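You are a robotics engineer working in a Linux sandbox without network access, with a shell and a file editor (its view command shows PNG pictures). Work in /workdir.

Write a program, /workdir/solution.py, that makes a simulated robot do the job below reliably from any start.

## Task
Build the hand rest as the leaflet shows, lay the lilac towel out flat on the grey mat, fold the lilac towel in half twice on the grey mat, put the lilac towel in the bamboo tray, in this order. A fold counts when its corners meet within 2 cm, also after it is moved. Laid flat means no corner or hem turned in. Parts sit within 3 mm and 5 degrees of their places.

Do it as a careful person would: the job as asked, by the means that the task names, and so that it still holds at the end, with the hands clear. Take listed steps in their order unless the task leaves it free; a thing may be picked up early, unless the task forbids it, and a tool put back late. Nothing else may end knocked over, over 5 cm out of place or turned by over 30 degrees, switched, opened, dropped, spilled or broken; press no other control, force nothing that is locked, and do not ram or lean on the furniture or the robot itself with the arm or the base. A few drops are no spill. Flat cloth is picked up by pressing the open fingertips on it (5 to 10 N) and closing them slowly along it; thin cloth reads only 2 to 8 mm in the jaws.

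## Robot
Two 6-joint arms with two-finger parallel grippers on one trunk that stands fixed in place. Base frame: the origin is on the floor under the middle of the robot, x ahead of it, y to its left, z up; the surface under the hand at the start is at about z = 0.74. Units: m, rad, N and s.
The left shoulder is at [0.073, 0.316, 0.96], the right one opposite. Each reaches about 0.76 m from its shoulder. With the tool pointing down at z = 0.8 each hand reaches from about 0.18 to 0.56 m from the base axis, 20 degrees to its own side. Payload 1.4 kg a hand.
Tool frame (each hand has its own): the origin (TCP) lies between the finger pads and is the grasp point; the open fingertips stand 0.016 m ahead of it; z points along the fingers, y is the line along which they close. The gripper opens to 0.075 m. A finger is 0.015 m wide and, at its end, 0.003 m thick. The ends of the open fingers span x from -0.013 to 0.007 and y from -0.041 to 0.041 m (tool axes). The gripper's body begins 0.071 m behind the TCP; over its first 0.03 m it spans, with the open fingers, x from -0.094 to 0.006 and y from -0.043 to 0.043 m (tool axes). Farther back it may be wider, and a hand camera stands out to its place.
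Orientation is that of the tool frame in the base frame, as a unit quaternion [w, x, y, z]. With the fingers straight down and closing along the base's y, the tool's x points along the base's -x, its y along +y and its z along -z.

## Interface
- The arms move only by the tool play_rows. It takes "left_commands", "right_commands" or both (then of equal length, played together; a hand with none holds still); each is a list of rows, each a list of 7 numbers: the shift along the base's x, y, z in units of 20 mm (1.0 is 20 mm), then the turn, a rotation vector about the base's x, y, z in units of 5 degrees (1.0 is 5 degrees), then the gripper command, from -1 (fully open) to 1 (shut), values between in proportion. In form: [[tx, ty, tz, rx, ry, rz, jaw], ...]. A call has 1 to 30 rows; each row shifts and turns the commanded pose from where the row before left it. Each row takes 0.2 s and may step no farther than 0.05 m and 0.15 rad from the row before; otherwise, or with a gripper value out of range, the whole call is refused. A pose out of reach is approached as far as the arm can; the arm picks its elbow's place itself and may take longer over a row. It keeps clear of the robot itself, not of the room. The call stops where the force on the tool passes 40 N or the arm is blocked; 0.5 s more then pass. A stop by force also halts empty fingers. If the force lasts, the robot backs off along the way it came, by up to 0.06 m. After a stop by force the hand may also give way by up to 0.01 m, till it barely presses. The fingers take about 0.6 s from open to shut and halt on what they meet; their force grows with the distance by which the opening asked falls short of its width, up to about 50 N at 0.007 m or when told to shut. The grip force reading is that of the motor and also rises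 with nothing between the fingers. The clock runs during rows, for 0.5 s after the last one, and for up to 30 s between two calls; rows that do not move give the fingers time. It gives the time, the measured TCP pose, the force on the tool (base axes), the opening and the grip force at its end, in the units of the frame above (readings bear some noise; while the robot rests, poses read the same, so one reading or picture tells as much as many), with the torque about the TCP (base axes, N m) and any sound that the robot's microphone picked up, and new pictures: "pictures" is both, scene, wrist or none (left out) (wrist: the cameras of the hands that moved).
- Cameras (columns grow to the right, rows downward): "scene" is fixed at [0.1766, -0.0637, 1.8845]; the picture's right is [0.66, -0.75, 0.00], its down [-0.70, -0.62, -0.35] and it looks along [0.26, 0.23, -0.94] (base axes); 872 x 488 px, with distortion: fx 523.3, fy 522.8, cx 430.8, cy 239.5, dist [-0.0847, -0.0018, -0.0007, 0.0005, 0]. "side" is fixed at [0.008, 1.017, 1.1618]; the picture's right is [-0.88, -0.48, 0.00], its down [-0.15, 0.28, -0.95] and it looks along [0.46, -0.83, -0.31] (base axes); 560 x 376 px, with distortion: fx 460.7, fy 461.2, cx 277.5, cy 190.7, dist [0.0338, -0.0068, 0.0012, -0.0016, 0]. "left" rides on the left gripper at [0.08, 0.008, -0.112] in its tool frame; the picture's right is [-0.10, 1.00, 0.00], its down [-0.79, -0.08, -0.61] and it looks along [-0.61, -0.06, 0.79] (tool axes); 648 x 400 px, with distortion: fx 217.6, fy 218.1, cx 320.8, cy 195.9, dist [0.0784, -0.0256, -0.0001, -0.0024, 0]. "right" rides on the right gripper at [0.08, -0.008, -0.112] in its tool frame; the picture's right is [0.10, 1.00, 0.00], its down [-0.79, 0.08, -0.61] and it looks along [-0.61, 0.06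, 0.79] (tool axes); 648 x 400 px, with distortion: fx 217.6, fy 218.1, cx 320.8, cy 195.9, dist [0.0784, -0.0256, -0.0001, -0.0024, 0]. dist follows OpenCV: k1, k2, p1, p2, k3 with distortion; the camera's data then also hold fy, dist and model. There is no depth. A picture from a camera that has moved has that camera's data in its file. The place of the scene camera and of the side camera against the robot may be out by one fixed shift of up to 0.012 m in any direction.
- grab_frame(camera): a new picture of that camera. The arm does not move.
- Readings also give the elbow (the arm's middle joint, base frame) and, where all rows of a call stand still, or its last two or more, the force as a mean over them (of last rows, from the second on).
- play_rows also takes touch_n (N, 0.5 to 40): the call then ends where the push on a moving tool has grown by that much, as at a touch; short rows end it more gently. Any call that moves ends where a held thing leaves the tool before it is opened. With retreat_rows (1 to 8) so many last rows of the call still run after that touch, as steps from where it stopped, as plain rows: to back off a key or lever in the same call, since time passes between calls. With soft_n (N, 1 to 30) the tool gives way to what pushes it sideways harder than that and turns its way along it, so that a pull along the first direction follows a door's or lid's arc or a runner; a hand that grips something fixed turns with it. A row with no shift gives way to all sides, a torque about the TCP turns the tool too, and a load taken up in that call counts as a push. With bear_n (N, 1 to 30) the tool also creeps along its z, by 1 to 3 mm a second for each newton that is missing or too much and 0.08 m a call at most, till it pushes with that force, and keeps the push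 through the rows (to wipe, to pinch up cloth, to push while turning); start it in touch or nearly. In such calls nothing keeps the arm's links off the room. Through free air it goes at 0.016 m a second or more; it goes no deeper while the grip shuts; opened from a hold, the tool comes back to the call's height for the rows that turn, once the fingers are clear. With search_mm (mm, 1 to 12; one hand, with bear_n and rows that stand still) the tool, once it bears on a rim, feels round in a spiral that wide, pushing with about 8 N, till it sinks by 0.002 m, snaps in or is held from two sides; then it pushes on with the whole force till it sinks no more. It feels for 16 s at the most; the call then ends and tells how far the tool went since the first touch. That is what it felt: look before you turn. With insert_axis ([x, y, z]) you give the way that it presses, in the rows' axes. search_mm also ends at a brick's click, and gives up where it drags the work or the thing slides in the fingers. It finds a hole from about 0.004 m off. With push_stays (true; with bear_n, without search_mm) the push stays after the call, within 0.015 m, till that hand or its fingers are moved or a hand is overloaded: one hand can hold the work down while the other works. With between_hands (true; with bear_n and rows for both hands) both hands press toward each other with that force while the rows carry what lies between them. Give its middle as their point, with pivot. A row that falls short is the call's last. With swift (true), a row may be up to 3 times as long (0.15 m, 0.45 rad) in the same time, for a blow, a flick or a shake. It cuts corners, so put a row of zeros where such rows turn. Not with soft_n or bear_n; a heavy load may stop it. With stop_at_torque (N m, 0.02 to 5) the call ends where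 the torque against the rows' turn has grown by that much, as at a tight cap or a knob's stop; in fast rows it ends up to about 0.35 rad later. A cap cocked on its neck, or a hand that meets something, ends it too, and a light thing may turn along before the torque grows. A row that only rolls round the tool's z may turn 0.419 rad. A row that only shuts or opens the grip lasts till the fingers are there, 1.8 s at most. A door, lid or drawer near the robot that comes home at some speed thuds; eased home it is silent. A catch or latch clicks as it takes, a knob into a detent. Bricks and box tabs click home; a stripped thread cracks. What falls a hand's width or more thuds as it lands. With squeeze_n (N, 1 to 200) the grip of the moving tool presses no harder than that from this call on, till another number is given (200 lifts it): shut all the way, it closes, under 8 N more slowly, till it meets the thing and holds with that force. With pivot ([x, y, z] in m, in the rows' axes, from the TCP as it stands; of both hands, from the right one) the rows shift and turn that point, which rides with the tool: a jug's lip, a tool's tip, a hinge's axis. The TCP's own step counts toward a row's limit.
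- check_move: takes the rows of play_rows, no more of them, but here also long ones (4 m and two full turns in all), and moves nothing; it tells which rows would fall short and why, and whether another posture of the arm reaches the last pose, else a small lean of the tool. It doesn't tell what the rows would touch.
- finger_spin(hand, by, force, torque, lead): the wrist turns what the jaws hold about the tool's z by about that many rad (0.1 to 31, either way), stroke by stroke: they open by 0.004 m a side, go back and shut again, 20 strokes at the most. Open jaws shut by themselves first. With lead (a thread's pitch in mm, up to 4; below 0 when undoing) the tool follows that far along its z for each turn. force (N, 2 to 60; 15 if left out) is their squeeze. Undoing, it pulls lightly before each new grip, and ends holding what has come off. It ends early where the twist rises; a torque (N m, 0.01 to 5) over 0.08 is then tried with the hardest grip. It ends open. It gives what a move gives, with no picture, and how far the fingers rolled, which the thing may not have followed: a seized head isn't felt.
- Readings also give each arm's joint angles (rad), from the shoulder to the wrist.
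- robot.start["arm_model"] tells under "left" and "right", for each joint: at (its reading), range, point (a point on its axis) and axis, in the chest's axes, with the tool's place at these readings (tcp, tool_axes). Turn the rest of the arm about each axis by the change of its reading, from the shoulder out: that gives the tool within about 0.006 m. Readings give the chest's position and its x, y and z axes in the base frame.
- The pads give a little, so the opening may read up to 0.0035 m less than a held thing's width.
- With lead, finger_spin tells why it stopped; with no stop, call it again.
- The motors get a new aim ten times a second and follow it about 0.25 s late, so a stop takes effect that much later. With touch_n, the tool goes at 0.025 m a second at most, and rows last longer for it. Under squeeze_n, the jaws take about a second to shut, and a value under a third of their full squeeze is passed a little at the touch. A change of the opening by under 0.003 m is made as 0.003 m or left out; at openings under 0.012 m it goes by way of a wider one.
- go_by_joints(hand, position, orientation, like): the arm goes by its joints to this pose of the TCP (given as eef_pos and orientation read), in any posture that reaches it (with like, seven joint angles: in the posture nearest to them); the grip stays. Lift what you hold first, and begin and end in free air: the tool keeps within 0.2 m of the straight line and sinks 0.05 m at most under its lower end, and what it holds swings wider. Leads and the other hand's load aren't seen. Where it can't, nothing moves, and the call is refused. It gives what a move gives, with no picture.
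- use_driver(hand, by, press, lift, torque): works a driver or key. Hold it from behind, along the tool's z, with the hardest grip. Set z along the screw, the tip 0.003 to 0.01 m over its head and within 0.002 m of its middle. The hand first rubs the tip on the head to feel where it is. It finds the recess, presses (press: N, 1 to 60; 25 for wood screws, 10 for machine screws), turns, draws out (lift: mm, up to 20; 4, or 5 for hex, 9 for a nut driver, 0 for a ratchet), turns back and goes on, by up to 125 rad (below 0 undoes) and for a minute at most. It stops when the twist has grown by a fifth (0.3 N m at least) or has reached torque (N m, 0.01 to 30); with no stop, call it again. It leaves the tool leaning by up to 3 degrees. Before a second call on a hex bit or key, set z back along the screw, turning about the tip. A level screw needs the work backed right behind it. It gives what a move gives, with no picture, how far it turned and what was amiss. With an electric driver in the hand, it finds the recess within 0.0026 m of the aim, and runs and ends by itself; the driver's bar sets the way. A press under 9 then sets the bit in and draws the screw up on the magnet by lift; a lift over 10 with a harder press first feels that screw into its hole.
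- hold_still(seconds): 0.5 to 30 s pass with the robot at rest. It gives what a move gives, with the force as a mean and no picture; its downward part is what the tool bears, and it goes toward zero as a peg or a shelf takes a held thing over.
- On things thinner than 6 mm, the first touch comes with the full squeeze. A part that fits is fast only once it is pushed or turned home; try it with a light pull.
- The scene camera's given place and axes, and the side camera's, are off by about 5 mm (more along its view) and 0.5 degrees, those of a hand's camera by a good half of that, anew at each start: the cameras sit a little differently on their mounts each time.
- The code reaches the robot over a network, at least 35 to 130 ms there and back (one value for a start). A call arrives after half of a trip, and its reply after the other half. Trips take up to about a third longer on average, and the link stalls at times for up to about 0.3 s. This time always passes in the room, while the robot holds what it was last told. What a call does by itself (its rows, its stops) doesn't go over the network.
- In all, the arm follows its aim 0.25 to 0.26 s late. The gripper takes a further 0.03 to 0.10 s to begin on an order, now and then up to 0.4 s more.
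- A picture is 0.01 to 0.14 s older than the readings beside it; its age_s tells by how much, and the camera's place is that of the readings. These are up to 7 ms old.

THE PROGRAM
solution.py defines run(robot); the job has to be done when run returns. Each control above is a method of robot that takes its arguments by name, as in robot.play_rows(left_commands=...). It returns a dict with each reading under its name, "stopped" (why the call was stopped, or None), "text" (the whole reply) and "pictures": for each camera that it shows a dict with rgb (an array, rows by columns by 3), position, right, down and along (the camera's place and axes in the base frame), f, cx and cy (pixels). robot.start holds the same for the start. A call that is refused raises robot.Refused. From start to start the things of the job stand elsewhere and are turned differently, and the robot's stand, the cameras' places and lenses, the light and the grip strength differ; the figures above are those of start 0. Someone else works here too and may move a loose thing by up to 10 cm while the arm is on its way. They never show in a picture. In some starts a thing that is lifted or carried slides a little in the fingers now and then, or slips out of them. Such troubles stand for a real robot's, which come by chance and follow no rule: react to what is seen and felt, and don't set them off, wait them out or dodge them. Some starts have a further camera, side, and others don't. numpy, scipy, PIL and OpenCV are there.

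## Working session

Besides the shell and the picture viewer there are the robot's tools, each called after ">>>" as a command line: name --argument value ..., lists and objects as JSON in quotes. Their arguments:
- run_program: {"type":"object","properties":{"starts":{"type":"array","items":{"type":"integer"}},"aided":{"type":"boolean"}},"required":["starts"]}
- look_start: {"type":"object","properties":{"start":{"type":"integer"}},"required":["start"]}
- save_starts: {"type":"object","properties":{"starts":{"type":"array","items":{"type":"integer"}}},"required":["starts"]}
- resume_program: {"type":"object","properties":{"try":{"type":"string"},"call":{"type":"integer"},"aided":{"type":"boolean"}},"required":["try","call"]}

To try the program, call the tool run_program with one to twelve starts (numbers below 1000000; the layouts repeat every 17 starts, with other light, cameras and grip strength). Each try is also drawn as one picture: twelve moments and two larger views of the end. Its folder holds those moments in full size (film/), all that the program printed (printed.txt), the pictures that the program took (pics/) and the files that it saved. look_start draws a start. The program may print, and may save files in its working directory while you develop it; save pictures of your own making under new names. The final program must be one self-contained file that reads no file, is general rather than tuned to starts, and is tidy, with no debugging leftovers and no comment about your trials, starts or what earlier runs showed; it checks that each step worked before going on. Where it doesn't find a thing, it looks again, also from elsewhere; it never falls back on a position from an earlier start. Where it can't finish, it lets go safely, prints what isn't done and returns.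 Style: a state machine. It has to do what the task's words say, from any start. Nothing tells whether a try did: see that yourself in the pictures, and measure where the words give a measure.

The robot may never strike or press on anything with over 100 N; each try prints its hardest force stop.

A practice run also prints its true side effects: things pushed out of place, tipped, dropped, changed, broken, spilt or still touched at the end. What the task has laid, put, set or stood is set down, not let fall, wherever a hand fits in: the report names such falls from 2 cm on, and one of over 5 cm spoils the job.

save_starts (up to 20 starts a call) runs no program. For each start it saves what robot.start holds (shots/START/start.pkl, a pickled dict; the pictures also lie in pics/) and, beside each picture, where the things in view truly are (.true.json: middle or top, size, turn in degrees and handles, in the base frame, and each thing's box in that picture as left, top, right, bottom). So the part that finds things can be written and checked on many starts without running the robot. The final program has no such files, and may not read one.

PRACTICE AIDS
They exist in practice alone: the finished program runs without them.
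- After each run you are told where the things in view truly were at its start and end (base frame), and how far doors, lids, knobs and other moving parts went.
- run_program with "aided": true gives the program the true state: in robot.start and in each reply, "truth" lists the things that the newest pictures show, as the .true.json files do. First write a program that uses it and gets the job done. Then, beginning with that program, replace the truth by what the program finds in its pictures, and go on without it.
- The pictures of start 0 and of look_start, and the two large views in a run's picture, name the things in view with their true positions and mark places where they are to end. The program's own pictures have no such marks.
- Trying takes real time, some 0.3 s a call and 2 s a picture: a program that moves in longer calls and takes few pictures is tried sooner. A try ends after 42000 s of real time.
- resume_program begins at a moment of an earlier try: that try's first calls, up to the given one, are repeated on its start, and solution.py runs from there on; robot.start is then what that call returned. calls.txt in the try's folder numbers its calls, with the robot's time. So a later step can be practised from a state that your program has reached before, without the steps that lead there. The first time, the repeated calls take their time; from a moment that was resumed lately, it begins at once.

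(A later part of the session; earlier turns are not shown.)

```bash
cd /workdir && cat src/00_head.py src/30_rig.py src/50_towel_sight.py
```

```text
"""Builds the hand rest, spreads the towel on the mat, folds it twice and lays it in the tray."""

import collections
import contextlib
import functools
import itertools

import cv2
import numpy as np
from scipy import ndimage
from scipy.spatial.transform import Rotation

# Sizes of the things (m).
TABLE_Z = 0.740
MAT_Z = 0.741
MAT_SIZE = (0.400, 0.380)
TOWEL = 0.292
CLOTH_Z = 0.745
FOOT = np.array([0.190, 0.070, 0.018])
HOLES = np.array([[-0.07, 0.0, 0.009], [0.0, 0.0, 0.009], [0.07, 0.0, 0.009]])
HOLE_RADIUS, HOLE_DEPTH = 0.0115, 0.0105
POST = np.array([0.022, 0.022, 0.065])
POST_RADIUS, POST_LENGTH, POST_BEVEL = 0.0102, 0.065, 0.0003
CUSHION, SOCKET_DEPTH = np.array([0.204, 0.056, 0.040]), 0.011
PAD, PAD_ROUNDING = np.array([0.2035, 0.057, 0.022]), 0.0098
REST_HEIGHT = FOOT[2] - HOLE_DEPTH + POST_LENGTH - SOCKET_DEPTH + CUSHION[2]
TRAY, TRAY_WALL, TRAY_Z = np.array([0.210, 0.210, 0.024]), 0.005, 0.745

# The robot (m, rad).
SIDES = ("left", "right")
SIGN = {"left": 1.0, "right": -1.0}
SHOULDER = {side: np.array([0.06, 0.3 * SIGN[side], 0.96]) for side in SIDES}
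SHOULDER_OFFSET, UPPER_ARM, FOREARM, FOREARM_BEND, WRIST = 0.02, 0.264, 0.2523, 0.2402, 0.0741
WRIST_TO_TCP = np.array([0.0442, 0.0, 0.1662])
JOINT_LOW = np.array([-2.5, -1.53, 0.04, -1.535, -1.53, -2.055])
JOINT_HIGH = np.array([2.5, 2.05, 3.05, 1.535, 1.53, 2.055])
STAND = np.array([0.174, 0.46, 0.87])
PARK = np.array([0.13, 0.58, 0.98])
TRAVEL_Z = 0.90
OPEN = 0.075
TIP = 0.016
X, Y, UP = np.eye(3)
BOX_CORNERS = np.array(list(itertools.product((-0.5, 0.5), repeat=3)))


class Trouble(Exception):
    """A step did not work out."""
# ---------------------------------------------------------------------------------------------
# The arms
# ---------------------------------------------------------------------------------------------

# Edges of the open left gripper as its camera sees them (tool frame, mm), clockwise in the picture.
GRIPPER_EDGES = 1e-3 * np.array([
    [-35.0, -61.9, -62.1, 6.4, -62.4, -61.8], [6.4, -60.1, -51.0, 6.2, -45.5, -15.3],
    [6.0, -44.3, -10.6, 5.9, -40.8, 9.2], [-10.5, -37.6, 9.4, -58.4, -37.5, -60.5],
    [-1.8, -17.8, -70.3, -1.8, -0.5, -70.3], [6.1, 7.3, -64.0, 6.1, 24.1, -63.9],
    [-42.8, 37.6, -37.8, -10.7, 37.5, 13.2], [5.8, 40.7, 7.7, 5.7, 44.2, -11.2],
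    [5.8, 45.7, -15.8, 5.6, 58.8, -46.7], [6.3, 61.9, -68.9, -24.8, 62.4, -68.6]]).reshape(-1, 2, 3)
# Corners of a finger from its pad outward, and of the gripper's body (tool frame).
FINGER = 1e-3 * np.array([[6, 0, 16], [-10, 0, 16], [6, 3, 16], [-10, 3, 16], [6, 24, -51], [6, 25, -69],
                          [6, 0, -69], [-70, 0, -69], [-70, 25, -69]])
GRIPPER_BODY = 1e-3 * np.array(list(itertools.product((7, -94), (-45, 45), (-63, -105, -160))))
# The box round the gripper that the robot keeps clear of its own stand.
GRIPPER_HULL = 1e-3 * np.array(list(itertools.product((7, -70), (-63, 63), (16, -70))))

# How far an arm may be from its readings: joint zeros, base shift, base tilt, two link lengths, sag.
ARM_SPREAD = np.r_[np.radians([0.8, 1.5, 1.5, 2.5, 1.5, 2.5]), 0.015, 0.015, 0.004, np.radians([0.8, 1.0]),
                   0.0025, 0.0025, np.radians([0.02, 0.04, 0.15, 0.2])]
SAG = np.radians([0.0, 0.03, 0.04, 0.5, 0.7, 0.0])
MOUNT_SPREAD = np.array([0.003, 0.003, 0.006, 0.005, 0.005, 0.005])


@functools.cache
def hand_shape(opening):
    """Points on the outside of the fingers, the gripper's body and the camera (tool frame)."""
    fingers = [[x, side * (opening / 2 + out * (0.003 + 0.022 * up)), TIP - 0.085 * up]
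               for up in np.linspace(0, 1, 7) for x in np.linspace(-0.011 - 0.058 * up, 0.007, 2 + round(4 * up))
               for side in (-1, 1) for out in (0, 1)]
    rail = itertools.product(np.linspace(-0.094, 0.006, 6), np.linspace(-0.065, 0.065, 7), [-0.071])
    body = itertools.product((-0.094, -0.044, 0.006), np.linspace(-0.05, 0.05, 5), (-0.1, -0.13, -0.16))
    camera = itertools.product((0.065, 0.098), (-0.02, 0.02), (-0.1, -0.125))
    return np.vstack([fingers, list(rail), list(body), list(camera)])


def tip_pose(point, axes):
    """The tool pose that has the fingertips at the point."""
    return Solid(point - TIP * axes[:, 2], axes)


def read_pose(reply, side):
    w, x, y, z = reply[side + "_orientation"]
    return np.array(reply[side + "_eef_pos"], float), Rotation.from_quat([x, y, z, w]).as_matrix()


class Posture:
    """A tool pose as the motors read it; tells where things on the hand truly are."""

    def __init__(self, side, position, axes):
        self.side = side
        self.q = inverse(side, position, axes)[0]
        self.load = gravity_torques(side, self.q)
        self.read = forward(side, self.q)

    def truly(self, errors, position, axes):
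        q = self.q + errors[:6] + self.load * (SAG + np.r_[0.0, errors[13:17], 0.0])
        points, _, tool = arm_frames(self.side, q)
        tcp = points[5] + tool @ WRIST_TO_TCP + errors[11:13] @ unit(np.diff(points[1:4], axis=0))
        tilt = turn([errors[9], errors[10], 0.0])
        tcp = SHOULDER[self.side] + errors[6:9] + tilt @ (tcp - SHOULDER[self.side])
        change = tilt @ tool @ self.read[1].T
        return tcp + change @ (position - self.read[0]), change @ axes


class Hand:
    """One arm: its calibration and its latest readings, as true poses."""

    def __init__(self, rig, side):
        self.rig, self.side = rig, side
        self.errors = np.zeros(len(ARM_SPREAD))
        self.mount = np.zeros(6)
        self.opening = OPEN

    def true_pose(self, position, axes):
        return Posture(self.side, position, axes).truly(self.errors, position, axes)

    def read_for(self, position, axes):
        """The reading at which the tool truly has this pose."""
        guess = position, axes
        for _ in range(3):
            there = self.true_pose(*guess)
            guess = guess[0] + position - there[0], axes @ there[1].T @ guess[1]
        return guess

    @property
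    def pose(self):
        return Solid(*self.true_pose(*read_pose(self.rig.reply, self.side)))

    @property
    def position(self):
        return self.pose[0]

    @property
    def axes(self):
        return self.pose[1]

    @property
    def fingertips(self):
        position, axes = self.pose
        return position + TIP * axes[:, 2]

    @property
    def width(self):
        return float(self.rig.reply[self.side + "_width"])

    @property
    def holds(self):
        return self.opening == 0.0 and self.width > 0.0001

    def reaches(self, position, axes, margin=0.1, room=0.0):
        """Whether the arm gets to this pose within its joints' ranges and clear of the robot's own stand."""
        position = position - self.errors[6:9]
        q, span = inverse(self.side, position, axes)
        q -= self.errors[:6]
        if span > 0.502 or np.any(q < JOINT_LOW + margin) or np.any(q > JOINT_HIGH - margin):
            return False
        hull, points = position + GRIPPER_HULL @ axes.T, position + hand_shape(0.05) @ axes.T
        in_stand = np.all(np.c_[hull[:, 0], np.abs(hull[:, 1]), hull[:, 2]] < STAND + room, axis=1)
        return not in_stand.any() and np.linalg.norm((points - SHOULDER[self.side])[:, :2], axis=1).min() > 0.08

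    def leant(self, tips, axes, tilt):
        """The tool pose with the fingertips at a point, leant outward from these axes."""
        return tip_pose(tips, turn(-tilt * bearing(azimuth(self.side, tips) + np.pi / 2)) @ axes)

    def least_tilt(self, tips, axes):
        """How far the fingers must point outward (or inward, below zero) from these axes to reach the point."""
        return next((tilt for tilt in sorted(np.arange(-0.45, 1.3, 0.025), key=abs)
                     if self.reaches(*self.leant(tips, axes, tilt), room=0.014)), np.inf)

    def route(self, points, orientations):
        """Poses with the fingertips at the points, each leant outward as far as it and its neighbours need."""
        tilts = np.array([self.least_tilt(*step) for step in zip(points, orientations)])
        if np.inf in tilts:
            raise Trouble("the way is out of the %s hand's reach" % self.side)
        tilts = np.where(tilts < -0.01, tilts, ndimage.maximum_filter1d(tilts, 3))
        return [self.leant(*step) for step in zip(points, orientations, tilts)]

    def corrected(self, view, reply):
        """A picture of this hand's camera with its true pose, and with the gripper blanked out."""
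        position, axes = read_pose(reply, self.side)
        view = view.nudged(self.mount)
        hidden = np.zeros(view.hidden.shape, np.uint8)
        finger = FINGER + reply[self.side + "_width"] / 2 * Y
        for part in (finger, finger * [1, -1, 1], GRIPPER_BODY):
            pixels = np.clip(view.pixels(position + part @ axes.T), -2000, 2000)
            cv2.fillConvexPoly(hidden, cv2.convexHull(pixels.round().astype(np.int32)), 1)
        view = view.standing(*Posture(self.side, position, axes).truly(self.errors, view.position, view.axes))
        view.hidden = grown(hidden, 3)
        return view

    def look(self):
        return self.corrected(self.rig.grab(self.side), self.rig.reply)

    def move(self, position, axes=None, **options):
        """Goes there in a straight line."""
        return self.rig.follow({self.side: [(position, self.axes if axes is None else axes)]}, **options)

    def settle(self, position, axes, within=0.0008):
        """Goes there and takes up what the soft joints leave over."""
        for _ in range(4):
            stopped = self.move(position, axes, speed=0.12, rest=1)
            if stopped or norm(self.position - position) < within:
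                return stopped
        return None

    def over(self, position, axes):
        """The way up from a pose to where the hand clears everything, drawn in as far as the arm's reach asks."""
        way = [(position, axes)]
        for z in np.linspace(position[2], TRAVEL_Z, 4)[1:] if position[2] < TRAVEL_Z - 0.01 else []:
            position = at_height(position, z)
            while not self.reaches(position, axes, 0.05) and norm((position - SHOULDER[self.side])[:2]) > 0.36:
                position = position - 0.005 * bearing(azimuth(self.side, position))
            way.append((position, axes))
        return way

    def way_to(self, position, axes):
        """Up, across and down to the pose."""
        up, down = self.over(*self.pose), self.over(position, axes)[::-1]
        return up[1:] + self.swing(*down[0], up[-1]) + down[1:]

    def travel(self, position, axes):
        if self.rig.follow({self.side: self.way_to(position, axes)}):
            raise Trouble("the %s hand was stopped on its way" % self.side)

    def swing(self, position, axes, start=None):
        """The way there that turns each joint evenly."""
        start, end = inverse(self.side, *(start or self.pose))[0], inverse(self.side, position, axes)[0]
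        count = 1 + int(np.abs(end - start).max() / 0.25)
        return [forward(self.side, start + (end - start) * k / count) for k in range(1, count)] + [(position, axes)]

    def grip(self, opening, rows=1, **options):
        """Takes the jaws to this opening over so many rows."""
        steps = np.linspace(max(self.opening, self.width) if opening < self.opening else self.width, opening, rows + 1)
        self.opening = opening
        return self.rig.play({self.side: [row_for(0 * X, 0 * X, w) for w in steps[1:]]}, **options)


def row_for(shift, spin, opening):
    """One row of play_rows from a shift (m), a rotation vector (rad) and the jaws' opening (m)."""
    return np.r_[shift / 0.02, spin / np.radians(5), np.clip(1 - 2 * opening / OPEN, -1, 1)].tolist()


class Rig:
    """The robot, moved and seen through its calibration."""

    def __init__(self, robot):
        self.robot, self.reply = robot, robot.start
        self.hands = {side: Hand(self, side) for side in SIDES}
        self.left, self.right = self.hands["left"], self.hands["right"]
        self.scene_change = np.zeros(6)
        self.greys = {}

    def grab(self, camera):
        view = View.of(self.robot.grab_frame(camera=camera)["pictures"][camera])
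        view.grey = self.greys.get(camera)
        return view

    def scene(self):
        return self.grab("scene").nudged(self.scene_change)

    def play(self, rows, **options):
        """Plays rows for one hand or both; gives the reason if that stopped early."""
        count = len(next(iter(rows.values())))
        size = int(np.ceil(count / np.ceil(count / 30)))
        for first in range(0, count, size):
            part = {side + "_commands": some[first:first + size] for side, some in rows.items()}
            self.reply = self.robot.play_rows(**part, **options)
            if self.reply["stopped"]:
                return self.reply["stopped"]
            if "out of reach" in self.reply["text"]:
                return "out of reach"
        return None

    def follow(self, routes, speed=0.22, rest=0, **options):
        """Moves the hands together through their lists of poses, then rests for some rows."""
        legs = max(len(route) for route in routes.values())
        now = {side: read_pose(self.reply, side) for side in routes}
        rows = {side: [] for side in routes}
        for leg in range(legs):
            steps = {}
            for side, route in routes.items():
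                goal = self.hands[side].read_for(*route[min(leg, len(route) - 1)])
                steps[side] = goal[0] - now[side][0], turn_between(now[side][1], goal[1])
                now[side] = goal
            count = 1 + int(max(max(norm(shift) / (0.2 * speed), norm(spin) / 0.14) for shift, spin in steps.values()))
            for side, (shift, spin) in steps.items():
                rows[side] += [row_for(shift / count, spin / count, self.hands[side].opening)] * count
        for side in routes:
            rows[side] += [row_for(0 * X, 0 * X, self.hands[side].opening)] * rest
        return self.play(rows, **options)

    def park(self, *hands):
        """Swings the hands up and out to their sides, clear of the table and of the scene camera's view."""
        for _ in range(3):
            places = {hand: (PARK * [1, SIGN[hand.side], 1], tool_axes(1.3 * SIGN[hand.side]))
                      for hand in hands or self.hands.values()}
            routes = {hand.side: hand.way_to(*place) for hand, place in places.items()
                      if norm(hand.position - place[0]) > 0.04}
            if not routes or not self.follow(routes):
                return
# ---------------------------------------------------------------------------------------------
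# Seeing the towel and the tray
# ---------------------------------------------------------------------------------------------

Corner = collections.namedtuple("Corner", "tip inward angle score place")


class Outline:
    """The towel's outline on the table, run through anticlockwise in even steps."""

    STEP = 0.002

    def __init__(self, chart, mask, unknown, z):
        contour = max(cv2.findContours(mask.astype(np.uint8), cv2.RETR_EXTERNAL, cv2.CHAIN_APPROX_NONE)[0], key=len)
        cells = contour[::-1 if cv2.contourArea(contour, True) < 0 else 1, 0]
        points = ndimage.gaussian_filter1d(chart.place(cells), 1.5, axis=0, mode="wrap")
        run = np.r_[0.0, np.cumsum(np.linalg.norm(np.diff(points, axis=0), axis=1))]
        even = np.arange(0, run[-1], self.STEP)
        self.points = np.stack([np.interp(even, run, points[:, 0]), np.interp(even, run, points[:, 1]),
                                np.full(len(even), z)], 1)
        self.seen = np.interp(even, run, grown(unknown, 3)[cells[:, 1], cells[:, 0]]) == 0
        self.area = cv2.contourArea(self.points[:, :2].astype(np.float32))
        self.middle = at_height(chart.points[mask].mean(0), z)

    @classmethod
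    def find(cls, view, chart, z=CLOTH_Z):
        """The largest lilac patch in this part of the picture, or None."""
        tint = tints(view)
        drawn, shown = chart.drawn(view, z, np.dstack([tint[..., :2].min(2), tint[..., 0] - tint[..., 1], tint[..., 2]]))
        lilac, reddish, bright = np.moveaxis(drawn, 2, 0)
        likely = shown & (lilac > 0.1) & (reddish < 0.25) & (bright > -0.5)
        core = largest(grown(likely, -0.004 / chart.cell))
        if core.sum() * chart.cell ** 2 < 6e-4:
            return None
        mask = shown & (lilac > 0.55 * np.median(lilac[core])) & (reddish < 0.3)
        mask &= bright > np.median(bright[core]) - 1.0
        mask = grown(grown(ndimage.binary_fill_holes(mask), -1), 1)
        labels = ndimage.label(mask)[0]
        unknown = ~shown
        unknown[[0, -1]] = unknown[:, [0, -1]] = True
        return cls(chart, labels == np.bincount(labels[core]).argmax(), unknown, z)

    def stretch(self, first, last):
        return np.arange(first, last) % len(self.points)

    def corner_at(self, index, span):
        """How the outline would be read as two straight hems that meet here."""
        lines, crooked = [], 0.0
        for sign in (1, -1):
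            some = (index + sign * np.arange(3, round(span / self.STEP))) % len(self.points)
            some = some[np.cumprod(self.seen[some]) > 0]
            if len(some) < 7:
                return None
            middle = self.points[some].mean(0)
            _, spread, axes = np.linalg.svd(self.points[some] - middle, full_matrices=False)
            lines.append((middle, axes[0] * np.sign(axes[0] @ (middle - self.points[index]))))
            crooked += spread[1] / np.sqrt(len(some))
        (ahead, onward), (behind, backward) = lines
        angle = np.arctan2(np.cross(onward, backward)[2], onward @ backward)
        if not 0.5 < angle < 2.4:
            return None
        tip = crossing(ahead, onward, behind, backward)
        blunt = np.linalg.norm(self.points - tip, axis=1).min()
        misfit = ((angle - np.pi / 2) / 0.4) ** 2 + (blunt / 0.008) ** 2 + (crooked / 0.002) ** 2
        inward = unit(onward + backward)
        return Corner(tip + inward * max(0.0, blunt - 0.003), inward, angle, 1 / (1 + misfit), index)

    def corners(self, span=0.04):
        """The pointed places of the outline in their order, each scored as a corner of the cloth."""
        ahead, behind = (unit(np.roll(self.points, shift, 0) - self.points) for shift in (-7, 7))
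        bend = np.pi - np.arctan2(np.cross(ahead, behind)[:, 2], (ahead * behind).sum(1)) % (2 * np.pi)
        peaks = np.flatnonzero((bend == ndimage.maximum_filter1d(bend, 21, mode="wrap")) & (bend > 0.55) & self.seen)
        return [corner for corner in (self.corner_at(index, span) for index in peaks) if corner]

    def between(self, first, second):
        """The length of the outline from one corner on to another."""
        return (second.place - first.place) % len(self.points) * self.STEP

    def frame(self):
        """The four-sided figure that fits the outline: near right, far right, far left and near left corner."""
        box = cv2.boxPoints(cv2.minAreaRect(self.points[:, :2].astype(np.float32)))
        box = np.array(sorted((at_height(point, self.middle[2]) for point in box),
                              key=lambda point: heading(point - at_height(box.mean(0), 0))))
        sides = []
        for start, end in zip(box, np.roll(box, -1, 0)):
            local = Solid.level((start + end) / 2, heading(end - start))
            along, inward, _ = local.own(self.points).T
            near = (np.abs(along) < 0.4 * norm(end - start)) & (inward < 0.03)
            slope, offset = np.polyfit(along[near], inward[near], 1) if near.sum() > 15 else (0.0, 0.0)
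            sides.append((local.points(offset * Y), local.axes @ unit([1.0, slope, 0.0])))
        return np.array([crossing(*sides[k - 1], *sides[k]) for k in range(4)])

    def is_rectangle(self, depth, width, within):
        """Whether the towel lies as a rectangle of this size, squarely before the robot."""
        frame = self.frame()
        sides = np.linalg.norm(frame - np.roll(frame, -1, 0), axis=1)
        strays = [abs(cv2.pointPolygonTest(frame[:, :2].astype(np.float32), point[:2].tolist(), True))
                  for point in self.points]
        LOG("rectangle", sides, np.max(strays), heading(frame[1] - frame[0]))
        return (np.all(np.abs(sides - [depth, width] * 2) < within) and max(strays) < within
                and abs(heading(frame[1] + frame[2] - frame[0] - frame[3])) < 0.25)

    def frame_corners(self):
        frame = self.frame()
        return [Corner(point, unit(unit(before - point) + unit(after - point)), np.pi / 2, 1.0, 0)
                for before, point, after in zip(np.roll(frame, 1, 0), frame, np.roll(frame, -1, 0))]

    def edge_near(self, edge, length):
        """The middle of the straight edge of this length that lies about there; None if there is none."""
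        local = Solid.level(edge.tip, heading(edge.inward))
        inward, along, _ = local.own(self.points[self.seen]).T
        side = (np.abs(along) < 0.35 * length) & (np.abs(inward) < 0.025)
        if side.sum() < 20:
            return None
        slope, offset = np.polyfit(along[side], inward[side], 1)
        ends = [along[(np.abs(inward - offset - 0.028) < 0.016) & (np.abs(along - end) < 0.03)]
                for end in (length / 2, -length / 2)]
        if min(map(len, ends)) < 5:
            return None
        middle = np.mean([np.median(end) for end in ends])
        return edge._replace(tip=local.points([offset + slope * middle, middle, 0.0]),
                             inward=local.axes @ unit([1.0, -slope, 0.0]))

    def corner_near(self, corner):
        """The square corner that takes in the layers which lie about there; None if they lie elsewhere."""
        local = Solid.level(corner.tip, heading(corner.inward) - np.pi / 4)
        own = local.own(self.points[self.seen])
        near = own[np.abs(own).max(1) < 0.055]
        outermost = np.percentile(near, 15, axis=0) if len(near) > 20 else None
        return None if outermost is None or norm(outermost) > 0.03 else corner._replace(tip=local.points(outermost))

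    def beyond(self, solid, size):
        """How far the outline stands out over a level rectangle."""
        return float((np.abs(solid.own(self.points)[:, :2]) - np.array(size[:2]) / 2).max())


def find_tray(view, mat):
    """The bamboo tray, which is redder than the table round it; None if it doesn't show."""
    chart = Chart(mat[:2] + [-0.22, -0.65], mat[:2] + [0.42, 0.0], 0.003)
    red, blue, _ = np.moveaxis(chart.drawn(view, TABLE_Z + TRAY[2] - 0.004, tints(view))[0], 2, 0)
    wood, on_mat = blue < -0.2, chart.under(flat_outline(MAT_SIZE, mat, 0.02)[0])
    if not wood.any():
        return None
    redder = np.where(wood, ramp(red - np.median(red[wood]), 0.015, 0.085), 0.25 * ~on_mat)
    score, middle, yaw = chart.best_rectangle(redder, TRAY - 0.004, 0.018, np.radians(np.arange(-44, 46, 2)))
    LOG("tray", score, middle, yaw)
    return Solid.level(at_height(middle, TABLE_Z + TRAY[2] / 2), yaw) if score > 0.35 else None


def drop_before(mat):
    """The space before the mat, where the table ends, as a box."""
    return Solid.level(placed([-MAT_SIZE[0] / 2 - 0.124, 0.0, -0.05], mat), mat[3]), np.array([0.2, 2.0, 0.1])


def rim_of(tray):
    """The tray's four walls as boxes."""
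    walls = [tray.spun(k * np.pi / 2) for k in range(4)]
    return [(Solid(wall.points((TRAY[0] - TRAY_WALL) / 2 * X), wall.axes), np.r_[TRAY_WALL, TRAY[1:]]) for wall in walls]
```

```bash
cd /workdir && cat dev/s_t.py dev/s_f.py dev/s_r.py dev/s_g.py; ls runs | tail -30; cat runs/052_start2/log.txt | tail -60 | cut -c1-220
```

```text
import sys,glob,re
for d in sorted(glob.glob(f'/workdir/runs/{sys.argv[1]}_start*'),key=lambda d:int(d.split('start')[1])):
    L=open(d+'/log.txt').read().split('\n'); out=[]; st=None; ws=[]
    for i,l in enumerate(L):
        if l.startswith('== '):
            st=l.split()[1]; call=l.split()[3]; t=l.split()[4]
            a={'move_cushion_aside':'C','place_foot':'F','stand_post':'S','fit_post':'p','fit_cushion':'c','first_fold':'F1','second_fold':'F2','put_away':'TRAY','check_tray':'CHECK','calibrate_arms':'k'}.get(st)
            if a: out.append(a)
        elif re.match(r'\[\d+\] (drag|ridge) ',l): out.append(l.split()[1]+l.split()[3 if 'drag' in l else 2][0])
        elif re.match(r'\[\d+\] hang ',l): out.append('hang')
        elif 'pinched' in l and st=='put_away' and 'w=' in l: out.append('w'+l.split('w=')[1])
        elif re.match(r'   s\d+ area',l):
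            n=L[i+1]; m=re.search(r'open ([\d.]+)',n); g=re.search(r'gaps \[(.*)\]',n); x=f"@{call}:{m.group(1) if m else l.split()[2]}"
            if g:
                g=sorted(map(int,g.group(1).split(','))); x+=f'g{g[-1] if g[-1]<120 else g[1]}'
            out.append(x)
        elif l and l[0] not in ' [' : out.append('!('+l.split(': ')[-1][:44]+')')
    o=[]
    for x in out:
        k=re.sub(r'@\d+','',x)
        if x.startswith('!') and x in o: x='!'
        o.append(x)
    print(d.split('_')[-1][5:],t,' '.join(o)[:int(sys.argv[2]) if len(sys.argv)>2 else 520])
from vis import *
import re
# corners after each fold, relative to the near-left / near-right corners when flat
def parse(l): return np.array([[int(x) for x in m.split()] for m in re.findall(r'\(([-\d ]+)\)',l)])
for d in sorted(sum((glob.glob(f'/workdir/runs/{a}_start*') for a in sys.argv[1:]),[]),key=lambda d:(d.split('/')[-1][:3],int(d.split('start')[1]))):
    L=open(d+'/log.txt').read().split('\n'); st=None; order=None; out=''; last=None; seen=set()
    f=lambda v:'%d,%d'%tuple(v[:2])
    for i,l in enumerate(L):
        if l.startswith('== '):
            st=l.split()[1]
            if st=='first_fold':
                c=last; m=c.mean(0); order=[int(np.argmax((c-m)[:,:2]@v)) for v in ([-1,1],[1,1],[1,-1],[-1,-1])]; c=c[order]
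                out+=f"\n {d.split('start')[1]:>2} flat nl {f(c[0])} fl {f(c[1]-c[0])} fr {f(c[2]-c[0])} nr {f(c[3]-c[0])}"; flat=c; seen=set()
            if st in('first_fold','second_fold','put_away'): act=st
            if st=='spread_towel': order=None
        if l.startswith('     T open'):
            last=c=parse(l); tag=L[i-1].split()[1]
            if order is None or tag in('trouble',): continue
            c=c[order]
            if tag=='area' and (act,c.tobytes()) in seen: continue
            seen.add((act,c.tobytes()))
            if act=='first_fold' and tag in('folded','area'): out+=f" | F1{'h' if tag=='folded' else ''} L {f(c[1]-c[0])} R {f(c[2]-c[3])}"+(f" (moved {f(c[0]-flat[0])} {f(c[3]-flat[3])})" if tag=='area' else '')
            elif act!='first_fold' and tag in('folded','area','over','down','pinched') and (tag!='pinched' or act=='put_away'):
                if tag=='area' and norm(c[3]-c[0])>150: continue
                out+=f"\n      {act[:3]} {tag[:4]} "+' '.join(f(c[k]-c[3])+(',%d'%(c[k]-c[3])[2]) for k in (2,1,0))+'  G%d'%max(norm((a-b)[:2]) for a in c for b in c)
    print(out,end='')
from vis import *
import re
def parse(l): return np.array([[int(x) for x in m.split()] for m in re.findall(r'\(([-\d ]+)\)',l)])
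f=lambda v:'%4d%4d%4d'%tuple(v)
rows=[]
for d in sorted(sum((glob.glob(f'/workdir/runs/{a}_start*') for a in sys.argv[1:]),[])):
    L=open(d+'/log.txt').read().split('\n'); st=None
    for i,l in enumerate(L):
        if l.startswith('== '): st=l.split()[1]
        if st=='first_fold' and ' pinched ' in l and ' l p' in l and ' r p' in l: pin=(parse(l),parse(L[i+1]),int(l.split()[2][1:]))
        if st=='first_fold' and ' folded ' in l:
            P=parse(l); H=parse(L[i+1]); k=int(l.split()[2][1:]); W=re.findall(r'w=([\d.]+)',l)
            j=next(j for j in range(i,len(L)) if re.match(r'   s\d+ area',L[j])); A=parse(L[j+1])
            for s,side in enumerate(SIDES):
                o=np.argsort(-H[:,1]*SIGN[side])[:2]; t,b=o[np.argsort(-H[o,2])]
                v=load(glob.glob(f'{d}/s{k-1+s:03d}_*.pkl')[0])[0]; v0=load(glob.glob(f'{d}/s{pin[2]-1+s:03d}_*.pkl')[0])[0]
                yw=lambda v:np.degrees(heading(np.cross(UP,v.axes[:,0] if abs(np.linalg.det(v.axes)-1)<.1 else v.axes[0])))
                m=[1,SIGN[side],1]
                rows.append((-(A[t]-H[t])[0],f"{d[-11:].replace('start',''):8s}{side[0]} w{W[s]} pinch T-p{f((pin[1][t]-pin[0][s])*m)} | p-B{f((P[s]-H[b])*m)} | T-p{f((H[t]-P[s])*m)} | jump{f((A[t]-H[t])*m)} | end-p{f((A[t]-P[s])*m)} | T-B{f((A[t]-A[b])*m)} | yaw {yw(v0)*SIGN[side]:4.0f} {yw(v)*SIGN[side]:4.0f} p{f(P[s])} s{k-1+s}"))
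for r in sorted(rows): print(r[1])
import sys,re,glob,numpy as np
# corner stack: across / along the diagonal / height, for every logged state in put_away
def parse(l): return np.array([[int(x) for x in m.split()] for m in re.findall(r'\(([-\d ]+)\)',l)])
for d in sum((sorted(glob.glob(f'/workdir/runs/{a}_start*')) for a in sys.argv[1:]),[]):
    L=open(d+'/log.txt').read().split('\n'); order=None; on=False; print(d)
    for i,l in enumerate(L):
        if 'variant' in l or ' pat ' in l: print(l)
        if l.startswith('     T open'):
            c=parse(l)
            if max(np.linalg.norm((a-b)[:2]) for a in c for b in c)>200: order=None; continue
            if order is None: order=np.argsort(c[:,2])
            c=c[order]; m=c.mean(0); e=c-m; F=lambda v:' '.join('%3.0f'%x for x in v)
            print('  %-8s'%L[i-1].split()[1],'across',F((e[:,1]-e[:,0])*.707),' along',F((e[:,1]+e[:,0])*.707),' z',F(c[:,2]-741),' G%d'%max(np.linalg.norm((a-b)[:2]) for a in c for b in c),*re.findall(r'w=[\d.]+',L[i-1]))
047_start6
047_start8
047_start9
048_start0
048_start1
048_start10
048_start13
048_start15
048_start16
048_start2
048_start3
048_start4
048_start6
048_start7
048_start9
049_start4
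050_start4
051_start4
052_start0
052_start10
052_start11
052_start12
052_start15
052_start16
052_start2
052_start3
052_start4
052_start5
052_start7
052_start9
     T open 1.0 (351 -171 744) (636 -178 753) (639 119 744) (343 115 749) gaps 
== first_fold call 234 t=331.3 real=612
[236] look left (347 117 745) (1 2 -0) 0.798
[237] look right (351 -175 745) (-2 2 -0) 0.683
[239] look left (643 121 745) (-6 4 -0) 0.877
[240] look right (642 -180 745) (-4 -4 -0) 0.76
[243] touch (637 114 747) (637 -175 747)
[244] bear (637 113 745) (637 -174 745)
[246] shut (631 99 745) (630 -162 745)
[249] pinched s37 l p=(631 101 753) w=2.2 r p=(630 -162 752) w=2.2
     T open 0.99 (351 -171 744) (629 -166 755) (627 103 754) (344 115 749) gaps [278, 388, 286, 269, 400, 283]
[251] off (1 1 1) (-2 -0 0)
[253] folded s39 l p=(359 98 765) w=2.2 r p=(356 -172 764) w=1.8
     T open 0.5 (349 -172 744) (355 -173 766) (356 99 764) (344 115 749) gaps [6, 271, 287, 272, 288, 19]
== survey_towel call 255 t=359.3 real=708
[258] tray 0.529 (685 -380) 0
[258] rectangle (148 298 150 306) 0.00554 0.0587
   s40 area 0.53
     T open 0.5 (349 -172 744) (351 -183 760) (345 108 754) (344 115 749) gaps [11, 280, 287, 291, 298, 7]
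== second_fold call 258 t=368.0 real=717
[258] scene edges (423 -185 745) (418 117 745)
[260] edge left (424 -185 745) (1 0 0) (-56 998 0)
[262] edge left (422 114 745) (1 -3 0) (7 -1000 0)
[264] touch (420 106 748)
[265] bear (419 106 746)
   !stop 266 stopped in row 10 (left hand): the held thing left the tool; the commanded pose is now the measured one
[267] shut (417 94 749)
[269] pinched s41 l p=(417 94 761) w=5.0
     T open 0.48 (349 -172 744) (353 -179 760) (345 104 765) (346 115 756) gaps [8, 276, 287, 283, 294, 11]
[271] off (1 1 1)
[272] folded s42 l p=(417 -171 770) w=5.0
     T open 0.24 (348 -174 744) (352 -182 755) (352 -190 770) (357 -182 772) gaps [8, 16, 12, 7, 5, 9]
   !! 274 ["left hand out of reach, approached as far as the arm can: row 4 (row 4: the arm can't take that pose from this posture; short by 0.019 m and 0.0 rad)"]
== survey_towel call 274 t=393.5 real=825
[277] tray 0.527 (685 -383) 0
[277] rectangle (145 163 150 162) 0.00596 -0.0277
   s43 area 0.28
     T open 0.28 (348 -174 744) (352 -182 750) (351 -196 751) (354 -186 761) gaps [8, 22, 13, 14, 4, 10]
== put_away call 277 t=400.9 real=832
[279] stack (348 -199 748) (-0 3 3)
[281] touch (363 -182 743)
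[282] bear (363 -182 742)
[284] shut (363 -181 743)
[286] pinched s44 r p=(363 -181 753) w=7.2
     T open 0.23 (358 -186 754) (356 -187 763) (351 -195 769) (358 -184 794) gaps [2, 11, 1, 9, 3, 13]
[288] off (0 1 0)
[290] off (3 1 2)
[291] tray 0.338 (682 -317) 0.0349
[292] over s46 r p=(751 -318 997) w=6.1
     T open 0.14 (744 -319 1001) (740 -322 1002) (731 -329 1002) (717 -319 1022) gaps [4, 16, 26, 11, 23, 17]
[294] off (2 -0 -2)
[295] down s47 r p=(616 -454 768) w=6.1
     T open 0.19 (612 -456 776) (608 -458 779) (601 -465 785) (601 -454 809) gaps [4, 14, 11, 9, 8, 11]
== survey_towel call 297 t=437.6 real=1058
[299] tray 0.509 (685 -383) 0
   s48 area 0.23
     T open 0.23 (605 -443 750) (599 -448 756) (597 -467 754) (595 -460 771) gaps [7, 25, 19, 19, 12, 7]
== check_tray call 299 t=442.7 real=1064
[299] rectangle (132 163 143 143) 0.0129 0.0807
[299] beyond -0.011
```

```bash
cd /workdir && python3 dev/s_r.py 047 048 052 | cut -c1-175; cat dev/vis.py
```

```text
/048_9  r w2.6 pinch T-p   1   0   1 | p-B  11  -3  11 | T-p   0  -1  -2 | jump  -1   5  12 | end-p  -1   4  10 | T-B   8   0  15 | yaw  131   54 p 268-154 755 s37
047_14  r w1.8 pinch T-p   1  -1   1 | p-B   3  -1  11 | T-p  -2  -3   1 | jump  -1   6  -3 | end-p  -3   3  -2 | T-B   0   2   8 | yaw  134   41 p 296-163 755 s38
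/048_0  r w2.1 pinch T-p  -1   3   3 | p-B  12  -1  11 | T-p  -1   1   3 | jump  -2   8  -4 | end-p  -3   9  -1 | T-B   8   7   7 | yaw  133   38 p 264 -60 756 s37
047_12  r w1.5 pinch T-p  -4   0   3 | p-B   9  -4  12 | T-p  -3   1   0 | jump  -2   7  -2 | end-p  -5   8  -2 | T-B   4   4   9 | yaw  131   38 p 303-108 756 s40
/047_5  r w2.2 pinch T-p   0   0   3 | p-B   6  -2  12 | T-p  -2  -1   3 | jump  -4   7  -3 | end-p  -6   6   0 | T-B   0   4   9 | yaw  134   40 p 295-160 756 s71
/052_2  r w1.8 pinch T-p  -1   4   3 | p-B   7   0  20 | T-p  -1   1   2 | jump  -4  10  -6 | end-p  -5  11  -4 | T-B   2  11  16 | yaw  131   48 p 356-172 764 s39
/052_9  r w1.5 pinch T-p   1   1   4 | p-B  10  -3  14 | T-p   0  -1   3 | jump  -4  10  -6 | end-p  -4   9  -3 | T-B   6   6  10 | yaw  129   79 p 262-161 763 s37
/047_9  r w2.6 pinch T-p   0   2  -1 | p-B   9  -2  11 | T-p   0  -1  -2 | jump  -5   7  10 | end-p  -5   6   8 | T-B   4   4  17 | yaw  132   63 p 268-155 756 s38
/048_3  r w1.5 pinch T-p  -1   0  -2 | p-B  -1  -7  10 | T-p   2  -1  -2 | jump  -5   9   9 | end-p  -3   8   7 | T-B  -4   2  17 | yaw  134   39 p 346 -45 756 s45
/047_9  r w2.6 pinch T-p   0   3   4 | p-B   9   1  13 | T-p   0  -2   4 | jump  -6  10  -1 | end-p  -6   8   3 | T-B   2   8  14 | yaw  129   54 p 269-164 756 s64
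/047_1  r w1.9 pinch T-p   0   1   2 | p-B  15  -3  11 | T-p  -1   3   3 | jump  -7  11  -5 | end-p  -8  14  -2 | T-B   7  11   9 | yaw  135   40 p 339-101 755 s42
/047_3  r w2.3 pinch T-p  -5   4   3 | p-B   3   0  11 | T-p   3   1   5 | jump  -7  11  -3 | end-p  -4  12   2 | T-B  -1  12  12 | yaw  135   40 p 340 -59 754 s45
/047_6  r w1.9 pinch T-p  -3   6   4 | p-B   1  -2  11 | T-p   2  -1   6 | jump  -7  12  -5 | end-p  -5  11   1 | T-B  -4   9  12 | yaw  128   39 p 305-116 755 s42
/047_8  r w2.0 pinch T-p   0   4   7 | p-B   3  -1  12 | T-p   0  -2   5 | jump  -7  11  -7 | end-p  -7   9  -2 | T-B  -4   8   8 | yaw  132   41 p 298-161 755 s38
/048_7  r w2.1 pinch T-p   4   0   6 | p-B   5  -6   9 | T-p  -3  -3   4 | jump  -7  12  -7 | end-p -10   9  -3 | T-B  -5   3   9 | yaw  133   42 p 307-161 756 s37
052_16  r w1.7 pinch T-p  -2   3   4 | p-B   9   0  20 | T-p  -2  -4   4 | jump  -7  13 -16 | end-p  -9   9 -12 | T-B   0   9   8 | yaw  133   39 p 301   9 764 s41
/047_2  r w2.2 pinch T-p   1   5   7 | p-B   8   1  12 | T-p   0   0   8 | jump  -8  12  -5 | end-p  -8  12   3 | T-B   9   8  14 | yaw  128   47 p 365-166 755 s44
/047_4  r w2.0 pinch T-p  -1   2   3 | p-B   9   1  11 | T-p   2  -1   1 | jump  -8  10  -2 | end-p  -6   9  -1 | T-B   3  10  10 | yaw  134   57 p 241-163 755 s78
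/048_1  r w2.1 pinch T-p  -2   3   1 | p-B   9  -7  12 | T-p   0   2   2 | jump  -8   8  -7 | end-p  -8  10  -5 | T-B   1   3   6 | yaw  132   39 p 339-104 756 s55
/048_4  r w2.0 pinch T-p   1   0   0 | p-B  10  -4  12 | T-p   1  -1  -1 | jump  -8  12  -1 | end-p  -7  11  -2 | T-B   3   7   9 | yaw  133   39 p 244-158 756 s47
/047_4  r w2.0 pinch T-p  -1   2   0 | p-B   5   0  11 | T-p   2  -1  -1 | jump  -9  10  -2 | end-p  -7   9  -3 | T-B  -2   9   8 | yaw  131   39 p 250-165 755 s50
/047_9  l w1.9 pinch T-p   1   1   1 | p-B   6 -24   3 | T-p  -2   2   1 | jump  -9   5  -6 | end-p -11   7  -5 | T-B  -4 -17  -1 | yaw  135   58 p 258  99 756 s63
/048_1  l w1.9 pinch T-p -11   3  -2 | p-B   9 -22  10 | T-p  11   4  -1 | jump  -9  10   3 | end-p   2  14   2 | T-B  11  -8  12 | yaw  130   45 p 346 159 756 s54
/048_6  l w2.1 pinch T-p  -5   3   1 | p-B  12 -19   7 | T-p  -1   3   0 | jump  -9   9   1 | end-p -10  12   1 | T-B   2  -7   7 | yaw  131   40 p 308 149 756 s41
047_14  l w2.1 pinch T-p  -1   1   0 | p-B   7 -22   9 | T-p  -4   2   0 | jump  -9  10   1 | end-p -13  12   1 | T-B  -7 -10   7 | yaw  134   40 p 293 102 755 s37
048_13  r w2.2 pinch T-p  -1   2   4 | p-B   2  -6   9 | T-p   0  -1   5 | jump  -9   9  -9 | end-p  -9   8  -4 | T-B  -7   2   7 | yaw  130   41 p 299-163 755 s42
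/047_6  l w2.1 pinch T-p  -4   2   0 | p-B   9 -23   3 | T-p   0   3   0 | jump -10  10   3 | end-p -10  13   3 | T-B   0 -11   9 | yaw  136   39 p 307 145 757 s41
/047_8  l w2.2 pinch T-p  -2   2   0 | p-B   6 -23   8 | T-p  -1   2   0 | jump -10  11   0 | end-p -11  13   0 | T-B  -5 -10   7 | yaw  133   40 p 293 102 756 s37
/048_0  l w2.4 pinch T-p   0   3   6 | p-B  12 -19   7 | T-p  -3   1   6 | jump -10   8  -4 | end-p -13   9   2 | T-B  -1 -10   7 | yaw  134   46 p 264 204 755 s36
048_13  l w2.1 pinch T-p   0   2   3 | p-B  15 -21   6 | T-p  -4   4   1 | jump -10  10   1 | end-p -14  14   2 | T-B   1  -7   6 | yaw  136   40 p 303 103 754 s41
/047_2  l w2.2 pinch T-p  -4   2   0 | p-B  14 -25  10 | T-p  -1   3  -2 | jump -11   7   2 | end-p -12  10   0 | T-B   2 -14   8 | yaw  138   43 p 346  98 755 s43
/047_3  l w2.1 pinch T-p  -4   2  -1 | p-B   4 -23   6 | T-p   0   0   0 | jump -11   8  -2 | end-p -11   8  -2 | T-B  -8 -15   2 | yaw  135   54 p 344 209 756 s44
/048_6  r w2.3 pinch T-p  -3   5   7 | p-B   8   0  12 | T-p  -1  -3   8 | jump -11  10  -7 | end-p -12   7   1 | T-B  -5   7  13 | yaw  131   41 p 297-114 756 s42
/048_7  l w2.5 pinch T-p  -2   0   1 | p-B  11 -18   7 | T-p   1   1   1 | jump -11  10  -1 | end-p -10  11   0 | T-B   0  -7   7 | yaw  135   40 p 306 104 756 s36
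/048_9  l w2.2 pinch T-p  -1   3   3 | p-B  14 -18   8 | T-p  -3   3   4 | jump -11   8  -4 | end-p -14  11   0 | T-B   0  -7   8 | yaw  136   50 p 261 107 755 s36
/052_2  l w2.2 pinch T-p  -4   2   1 | p-B  15 -17  16 | T-p  -3   1  -1 | jump -11   9 -10 | end-p -14  10 -11 | T-B   1  -7   5 | yaw  134   40 p 359  98 765 s38
047_11  l w2.1 pinch T-p  -1   1   2 | p-B   5 -22   6 | T-p  -3   0   2 | jump -11  10  -3 | end-p -14  10  -1 | T-B  -9 -12   6 | yaw  136   41 p 294 101 756 s37
/047_1  l w2.1 pinch T-p  -9   2  -2 | p-B   2 -23   9 | T-p   8   6  -2 | jump -12  12   1 | end-p  -4  18  -1 | T-B  -2  -4   6 | yaw  132   44 p 341 156 756 s41
/047_5  l w2.2 pinch T-p  -3   3   5 | p-B   8 -21   2 | T-p  -3   3   8 | jump -12   9  -7 | end-p -15  12   1 | T-B  -7  -9   4 | yaw  136   40 p 294 107 755 s70
/048_2  l w2.5 pinch T-p  -3   1   0 | p-B  11 -20   6 | T-p  -2   0  -2 | jump -12   9  -1 | end-p -14   9  -3 | T-B  -3 -11   2 | yaw  133   41 p 357  94 757 s38
/047_5  l w2.3 pinch T-p  -3   6   6 | p-B   6 -23   7 | T-p  -3   4   8 | jump -13  14  -6 | end-p -16  18   2 | T-B -10  -5  10 | yaw  125   32 p 291 104 755 s37
/047_5  r w2.3 pinch T-p   0   1   7 | p-B   7   0  12 | T-p  -1  -3   7 | jump -13   6 -13 | end-p -14   3  -6 | T-B  -7   3   6 | yaw  139   64 p 257-160 756 s38
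/052_4  r w2.0 pinch T-p  -1   1   1 | p-B  11   0  20 | T-p   3  -2   2 | jump -14  15  -8 | end-p -11  13  -6 | T-B   0  13  14 | yaw  132   48 p 255-162 764 s48
052_10  r w2.1 pinch T-p  -2   1   4 | p-B   8  -2  16 | T-p  -2  -1   4 | jump -14   8 -16 | end-p -16   7 -12 | T-B  -7   5   8 | yaw  133   73 p 290-164 766 s40
/052_7  l w2.1 pinch T-p  -2   1  -2 | p-B  13 -23  14 | T-p   2   3   0 | jump -15   4  -7 | end-p -13   7  -7 | T-B   0 -16   7 | yaw  133   39 p 308 102 764 s56
/052_7  r w2.5 pinch T-p   1   1  -2 | p-B  11  -3  19 | T-p   1  -3  -3 | jump -15  14   5 | end-p -14  11   2 | T-B  -3   8  20 | yaw  134   42 p 302-166 763 s57
052_16  l w2.2 pinch T-p -22   6  -1 | p-B  12 -18  15 | T-p   1   4   3 | jump -15  12 -13 | end-p -14  16 -10 | T-B  -2  -3   8 | yaw  135   65 p 305 275 765 s40
047_11  r w1.5 pinch T-p -14   3   0 | p-B   4  -4  12 | T-p   5   1   4 | jump -16  19  -5 | end-p -11  20  -1 | T-B  -7  16  10 | yaw  130   42 p 302-160 755 s38
/052_4  l w2.0 pinch T-p   0   2  -4 | p-B  12 -18  19 | T-p   0   1   3 | jump -17   1  -8 | end-p -17   2  -5 | T-B  -5 -16  14 | yaw  134   39 p 258 109 764 s47
052_12  l w2.3 pinch T-p  -4   2   5 | p-B  13 -19  13 | T-p  -2  -1   6 | jump -17   4 -16 | end-p -19   3 -10 | T-B  -6 -16   3 | yaw  135   40 p 301 156 763 s40
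047_12  l w1.5 pinch T-p  -2  -1  -1 | p-B  16 -22  12 | T-p  -1  -1  -2 | jump -18   7  -2 | end-p -19   6  -4 | T-B  -3 -16   5 | yaw  137   40 p 304 153 757 s39
048_15  l w2.0 pinch T-p  -1   2  -1 | p-B  22 -18   2 | T-p   0   0  -1 | jump -18  10  -4 | end-p -18  10  -5 | T-B   4  -9   0 | yaw  134   64 p 372 261 757 s51
052_11  l w2.0 pinch T-p  -3   3   2 | p-B  12 -20  16 | T-p  -3   0   4 | jump -18   6 -14 | end-p -21   6 -10 | T-B  -9 -14   7 | yaw  135   41 p 298 104 765 s38
052_12  r w1.5 pinch T-p  -8   3   1 | p-B   8  -6  20 | T-p   0   1   1 | jump -19  17  -8 | end-p -19  18  -7 | T-B -11  12  13 | yaw  129   38 p 303-112 764 s41
/052_9  l w2.2 pinch T-p  -1   3   3 | p-B  30 -20  25 | T-p  -3   3   4 | jump -20  11 -24 | end-p -23  14 -20 | T-B   7  -6   5 | yaw  135   79 p 273 104 771 s36
/048_3  l w2.3 pinch T-p  -3   3   1 | p-B   5 -21   9 | T-p   1  -1   3 | jump -23  16  -8 | end-p -22  15  -5 | T-B -16  -7   6 | yaw  131   55 p 353 216 757 s44
/052_0  l w2.4 pinch T-p   3   3   6 | p-B  12 -21  20 | T-p  -1   1   8 | jump -23  11 -20 | end-p -24  12 -12 | T-B -12  -9   8 | yaw  135   46 p 265 201 764 s36
048_16  l w2.0 pinch T-p -25   9   0 | p-B  14 -22   7 | T-p   3   6   4 | jump -23  14 -10 | end-p -20  20  -6 | T-B  -5  -3   3 | yaw  133   65 p 313 273 756 s46
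/048_2  r w2.2 pinch T-p  -1   3   3 | p-B  16  -6  13 | T-p   1   1   3 | jump -24  10  -7 | end-p -23  11  -4 | T-B  -7   4   9 | yaw  132   48 p 362-169 757 s39
052_11  r w1.5 pinch T-p -14   1   1 | p-B   7  -2  19 | T-p   6  -1   5 | jump -25  24 -16 | end-p -19  23 -11 | T-B -12  20  10 | yaw  131   40 p 300-157 765 s39
/048_4  l w2.5 pinch T-p   1   3  -4 | p-B  16 -20  12 | T-p  -1   3   5 | jump -28   4 -15 | end-p -29   7 -10 | T-B -15 -12   0 | yaw  136   40 p 249 104 756 s46
/047_4  l w2.2 pinch T-p   1   3  -6 | p-B  11 -24  11 | T-p   0   2   3 | jump -29   6  -8 | end-p -29   8  -5 | T-B -18 -16   6 | yaw  132   37 p 250 101 756 s77
/047_4  l w2.2 pinch T-p   2   0  -3 | p-B  14 -21  13 | T-p  -3  -1   2 | jump -30   6 -13 | end-p -33   5 -11 | T-B -19 -16   1 | yaw  135   40 p 253 104 757 s49
/047_9  l w2.2 pinch T-p  -1   1  -1 | p-B  22 -21  10 | T-p   0   3  -1 | jump -30   3  -6 | end-p -30   6  -7 | T-B  -8 -14   4 | yaw  136   50 p 266 103 757 s37
048_16  r w2.2 pinch T-p   1   1  -4 | p-B   6  -8  14 | T-p   0  -7  -5 | jump -31  14   0 | end-p -31   7  -5 | T-B -25  -1   9 | yaw  135   40 p 304  14 758 s47
052_10  l w1.8 pinch T-p   0   2   1 | p-B  16 -19  21 | T-p  -2   0  -1 | jump -31   6 -20 | end-p -33   6 -21 | T-B -18 -13  -1 | yaw  134   65 p 296 109 765 s39
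/052_0  r w1.8 pinch T-p  -1   4   4 | p-B  15  -2  18 | T-p   1  -1   3 | jump -33  10 -20 | end-p -32   9 -17 | T-B -18   7   2 | yaw  129   36 p 275 -65 763 s37
048_15  r w1.7 pinch T-p -11   8  -3 | p-B   8  -6  13 | T-p   7   1   4 | jump -33   9 -16 | end-p -26  10 -12 | T-B -18   3   1 | yaw  136   40 p 360  -6 759 s52
import sys; sys.path.insert(0,'/workdir')
from lib import *
import pickle,glob,os
np.set_printoptions(precision=3,suppress=True,linewidth=200)
def load(f):
    t=pickle.load(open(f,'rb')); img,pos,ax,lens,hid,tw,mat,tmat=t[:8]
    v=View(img.astype(np.float32),pos,ax,lens,np.unpackbits(hid)[:img.shape[0]*img.shape[1]].reshape(img.shape[:2])>0,t[8] if len(t)>8 else None)
    return v,tw,mat,tmat
def show(v,ch,o,W,z=0.745,marks=(),tag=''):
    d,sh=ch.drawn(v,z); d[~sh]*=0.4; k=W/max(ch.shape)
    g=np.log(0.45)/np.log(d.mean()/255); im=cv2.resize((255*(d/255)**min(g,1)).astype(np.uint8)[:,:,::-1].transpose(1,0,2)[::-1,::-1].copy(),None,fx=k,fy=k)
    P=lambda p:tuple(int(round(x)) for x in ((np.array(ch.shape)-0.5-ch.cells(p)[::-1])*k-0.5))
    if o:
        for p in o.points[::2]: cv2.circle(im,P(p),0,(0,255,255),1)
        for c in o.corners():
            cv2.line(im,P(c.tip),P(c.tip+0.02*c.inward),(0,0,255),1); cv2.putText(im,f'{c.score*100:.0f}',P(c.tip-0.012*c.inward),0,0.45,(0,0,255),1)
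    for p in marks: cv2.circle(im,P(p),4,(0,255,0),1)
    out=np.zeros((W,W,3),np.uint8); out[:im.shape[0],:im.shape[1]]=im[:W,:W]; cv2.putText(out,tag,(3,14),0,0.45,(0,255,0),1); return out
def sheet(ims,cols):
    while len(ims)%cols: ims.append(ims[0]*0)
    cv2.imwrite('/workdir/my/a.png',np.vstack([np.hstack(ims[i:i+cols]) for i in range(0,len(ims),cols)]))
def loadT(f):
    v,tw,mat,tmat=load(f); T=pickle.load(open(f,'rb'))[9]; mine=lambda p:placed(np.array(p)-tmat[:3],mat)
    P={n:Solid.level(mine(T[n]['centre']),np.radians(T[n]['yaw'])+mat[3]) for n in ('hand rest foot','wrist cushion') if n in T}
    P['posts']=[Solid.level(mine(t['centre'])) for t in T['posts'] if t['tilt']<20]; P['lying']=[mine(t['centre']) for t in T['posts'] if t['tilt']>=20]
    return v,P,mat
def overlay(v,pts,centre,half,W,tag=''):
    k=W/(2*half); c=np.array(centre).round(); M=np.array([[k,0,-k*(c[0]-half)],[0,k,-k*(c[1]-half)]])
    im=cv2.warpAffine(v.image[:,:,::-1],M,(W,W),flags=cv2.INTER_CUBIC).clip(0,255); g=np.log(0.45)/np.log(max(im.mean(),20)/255); im=(255*(im/255)**min(g,1)).astype(np.uint8)
    for p in pts:
        px=v.pixels(p)
        for q in px[v.shows(px)]: cv2.circle(im,tuple((M@np.r_[q,1]*16).round().astype(int).tolist()),14,(255,0,0),-1,cv2.LINE_AA,4)
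    im=np.ascontiguousarray(im[::-1,::-1]); cv2.putText(im,tag,(3,14),0,0.45,(0,255,0),1); return im
```

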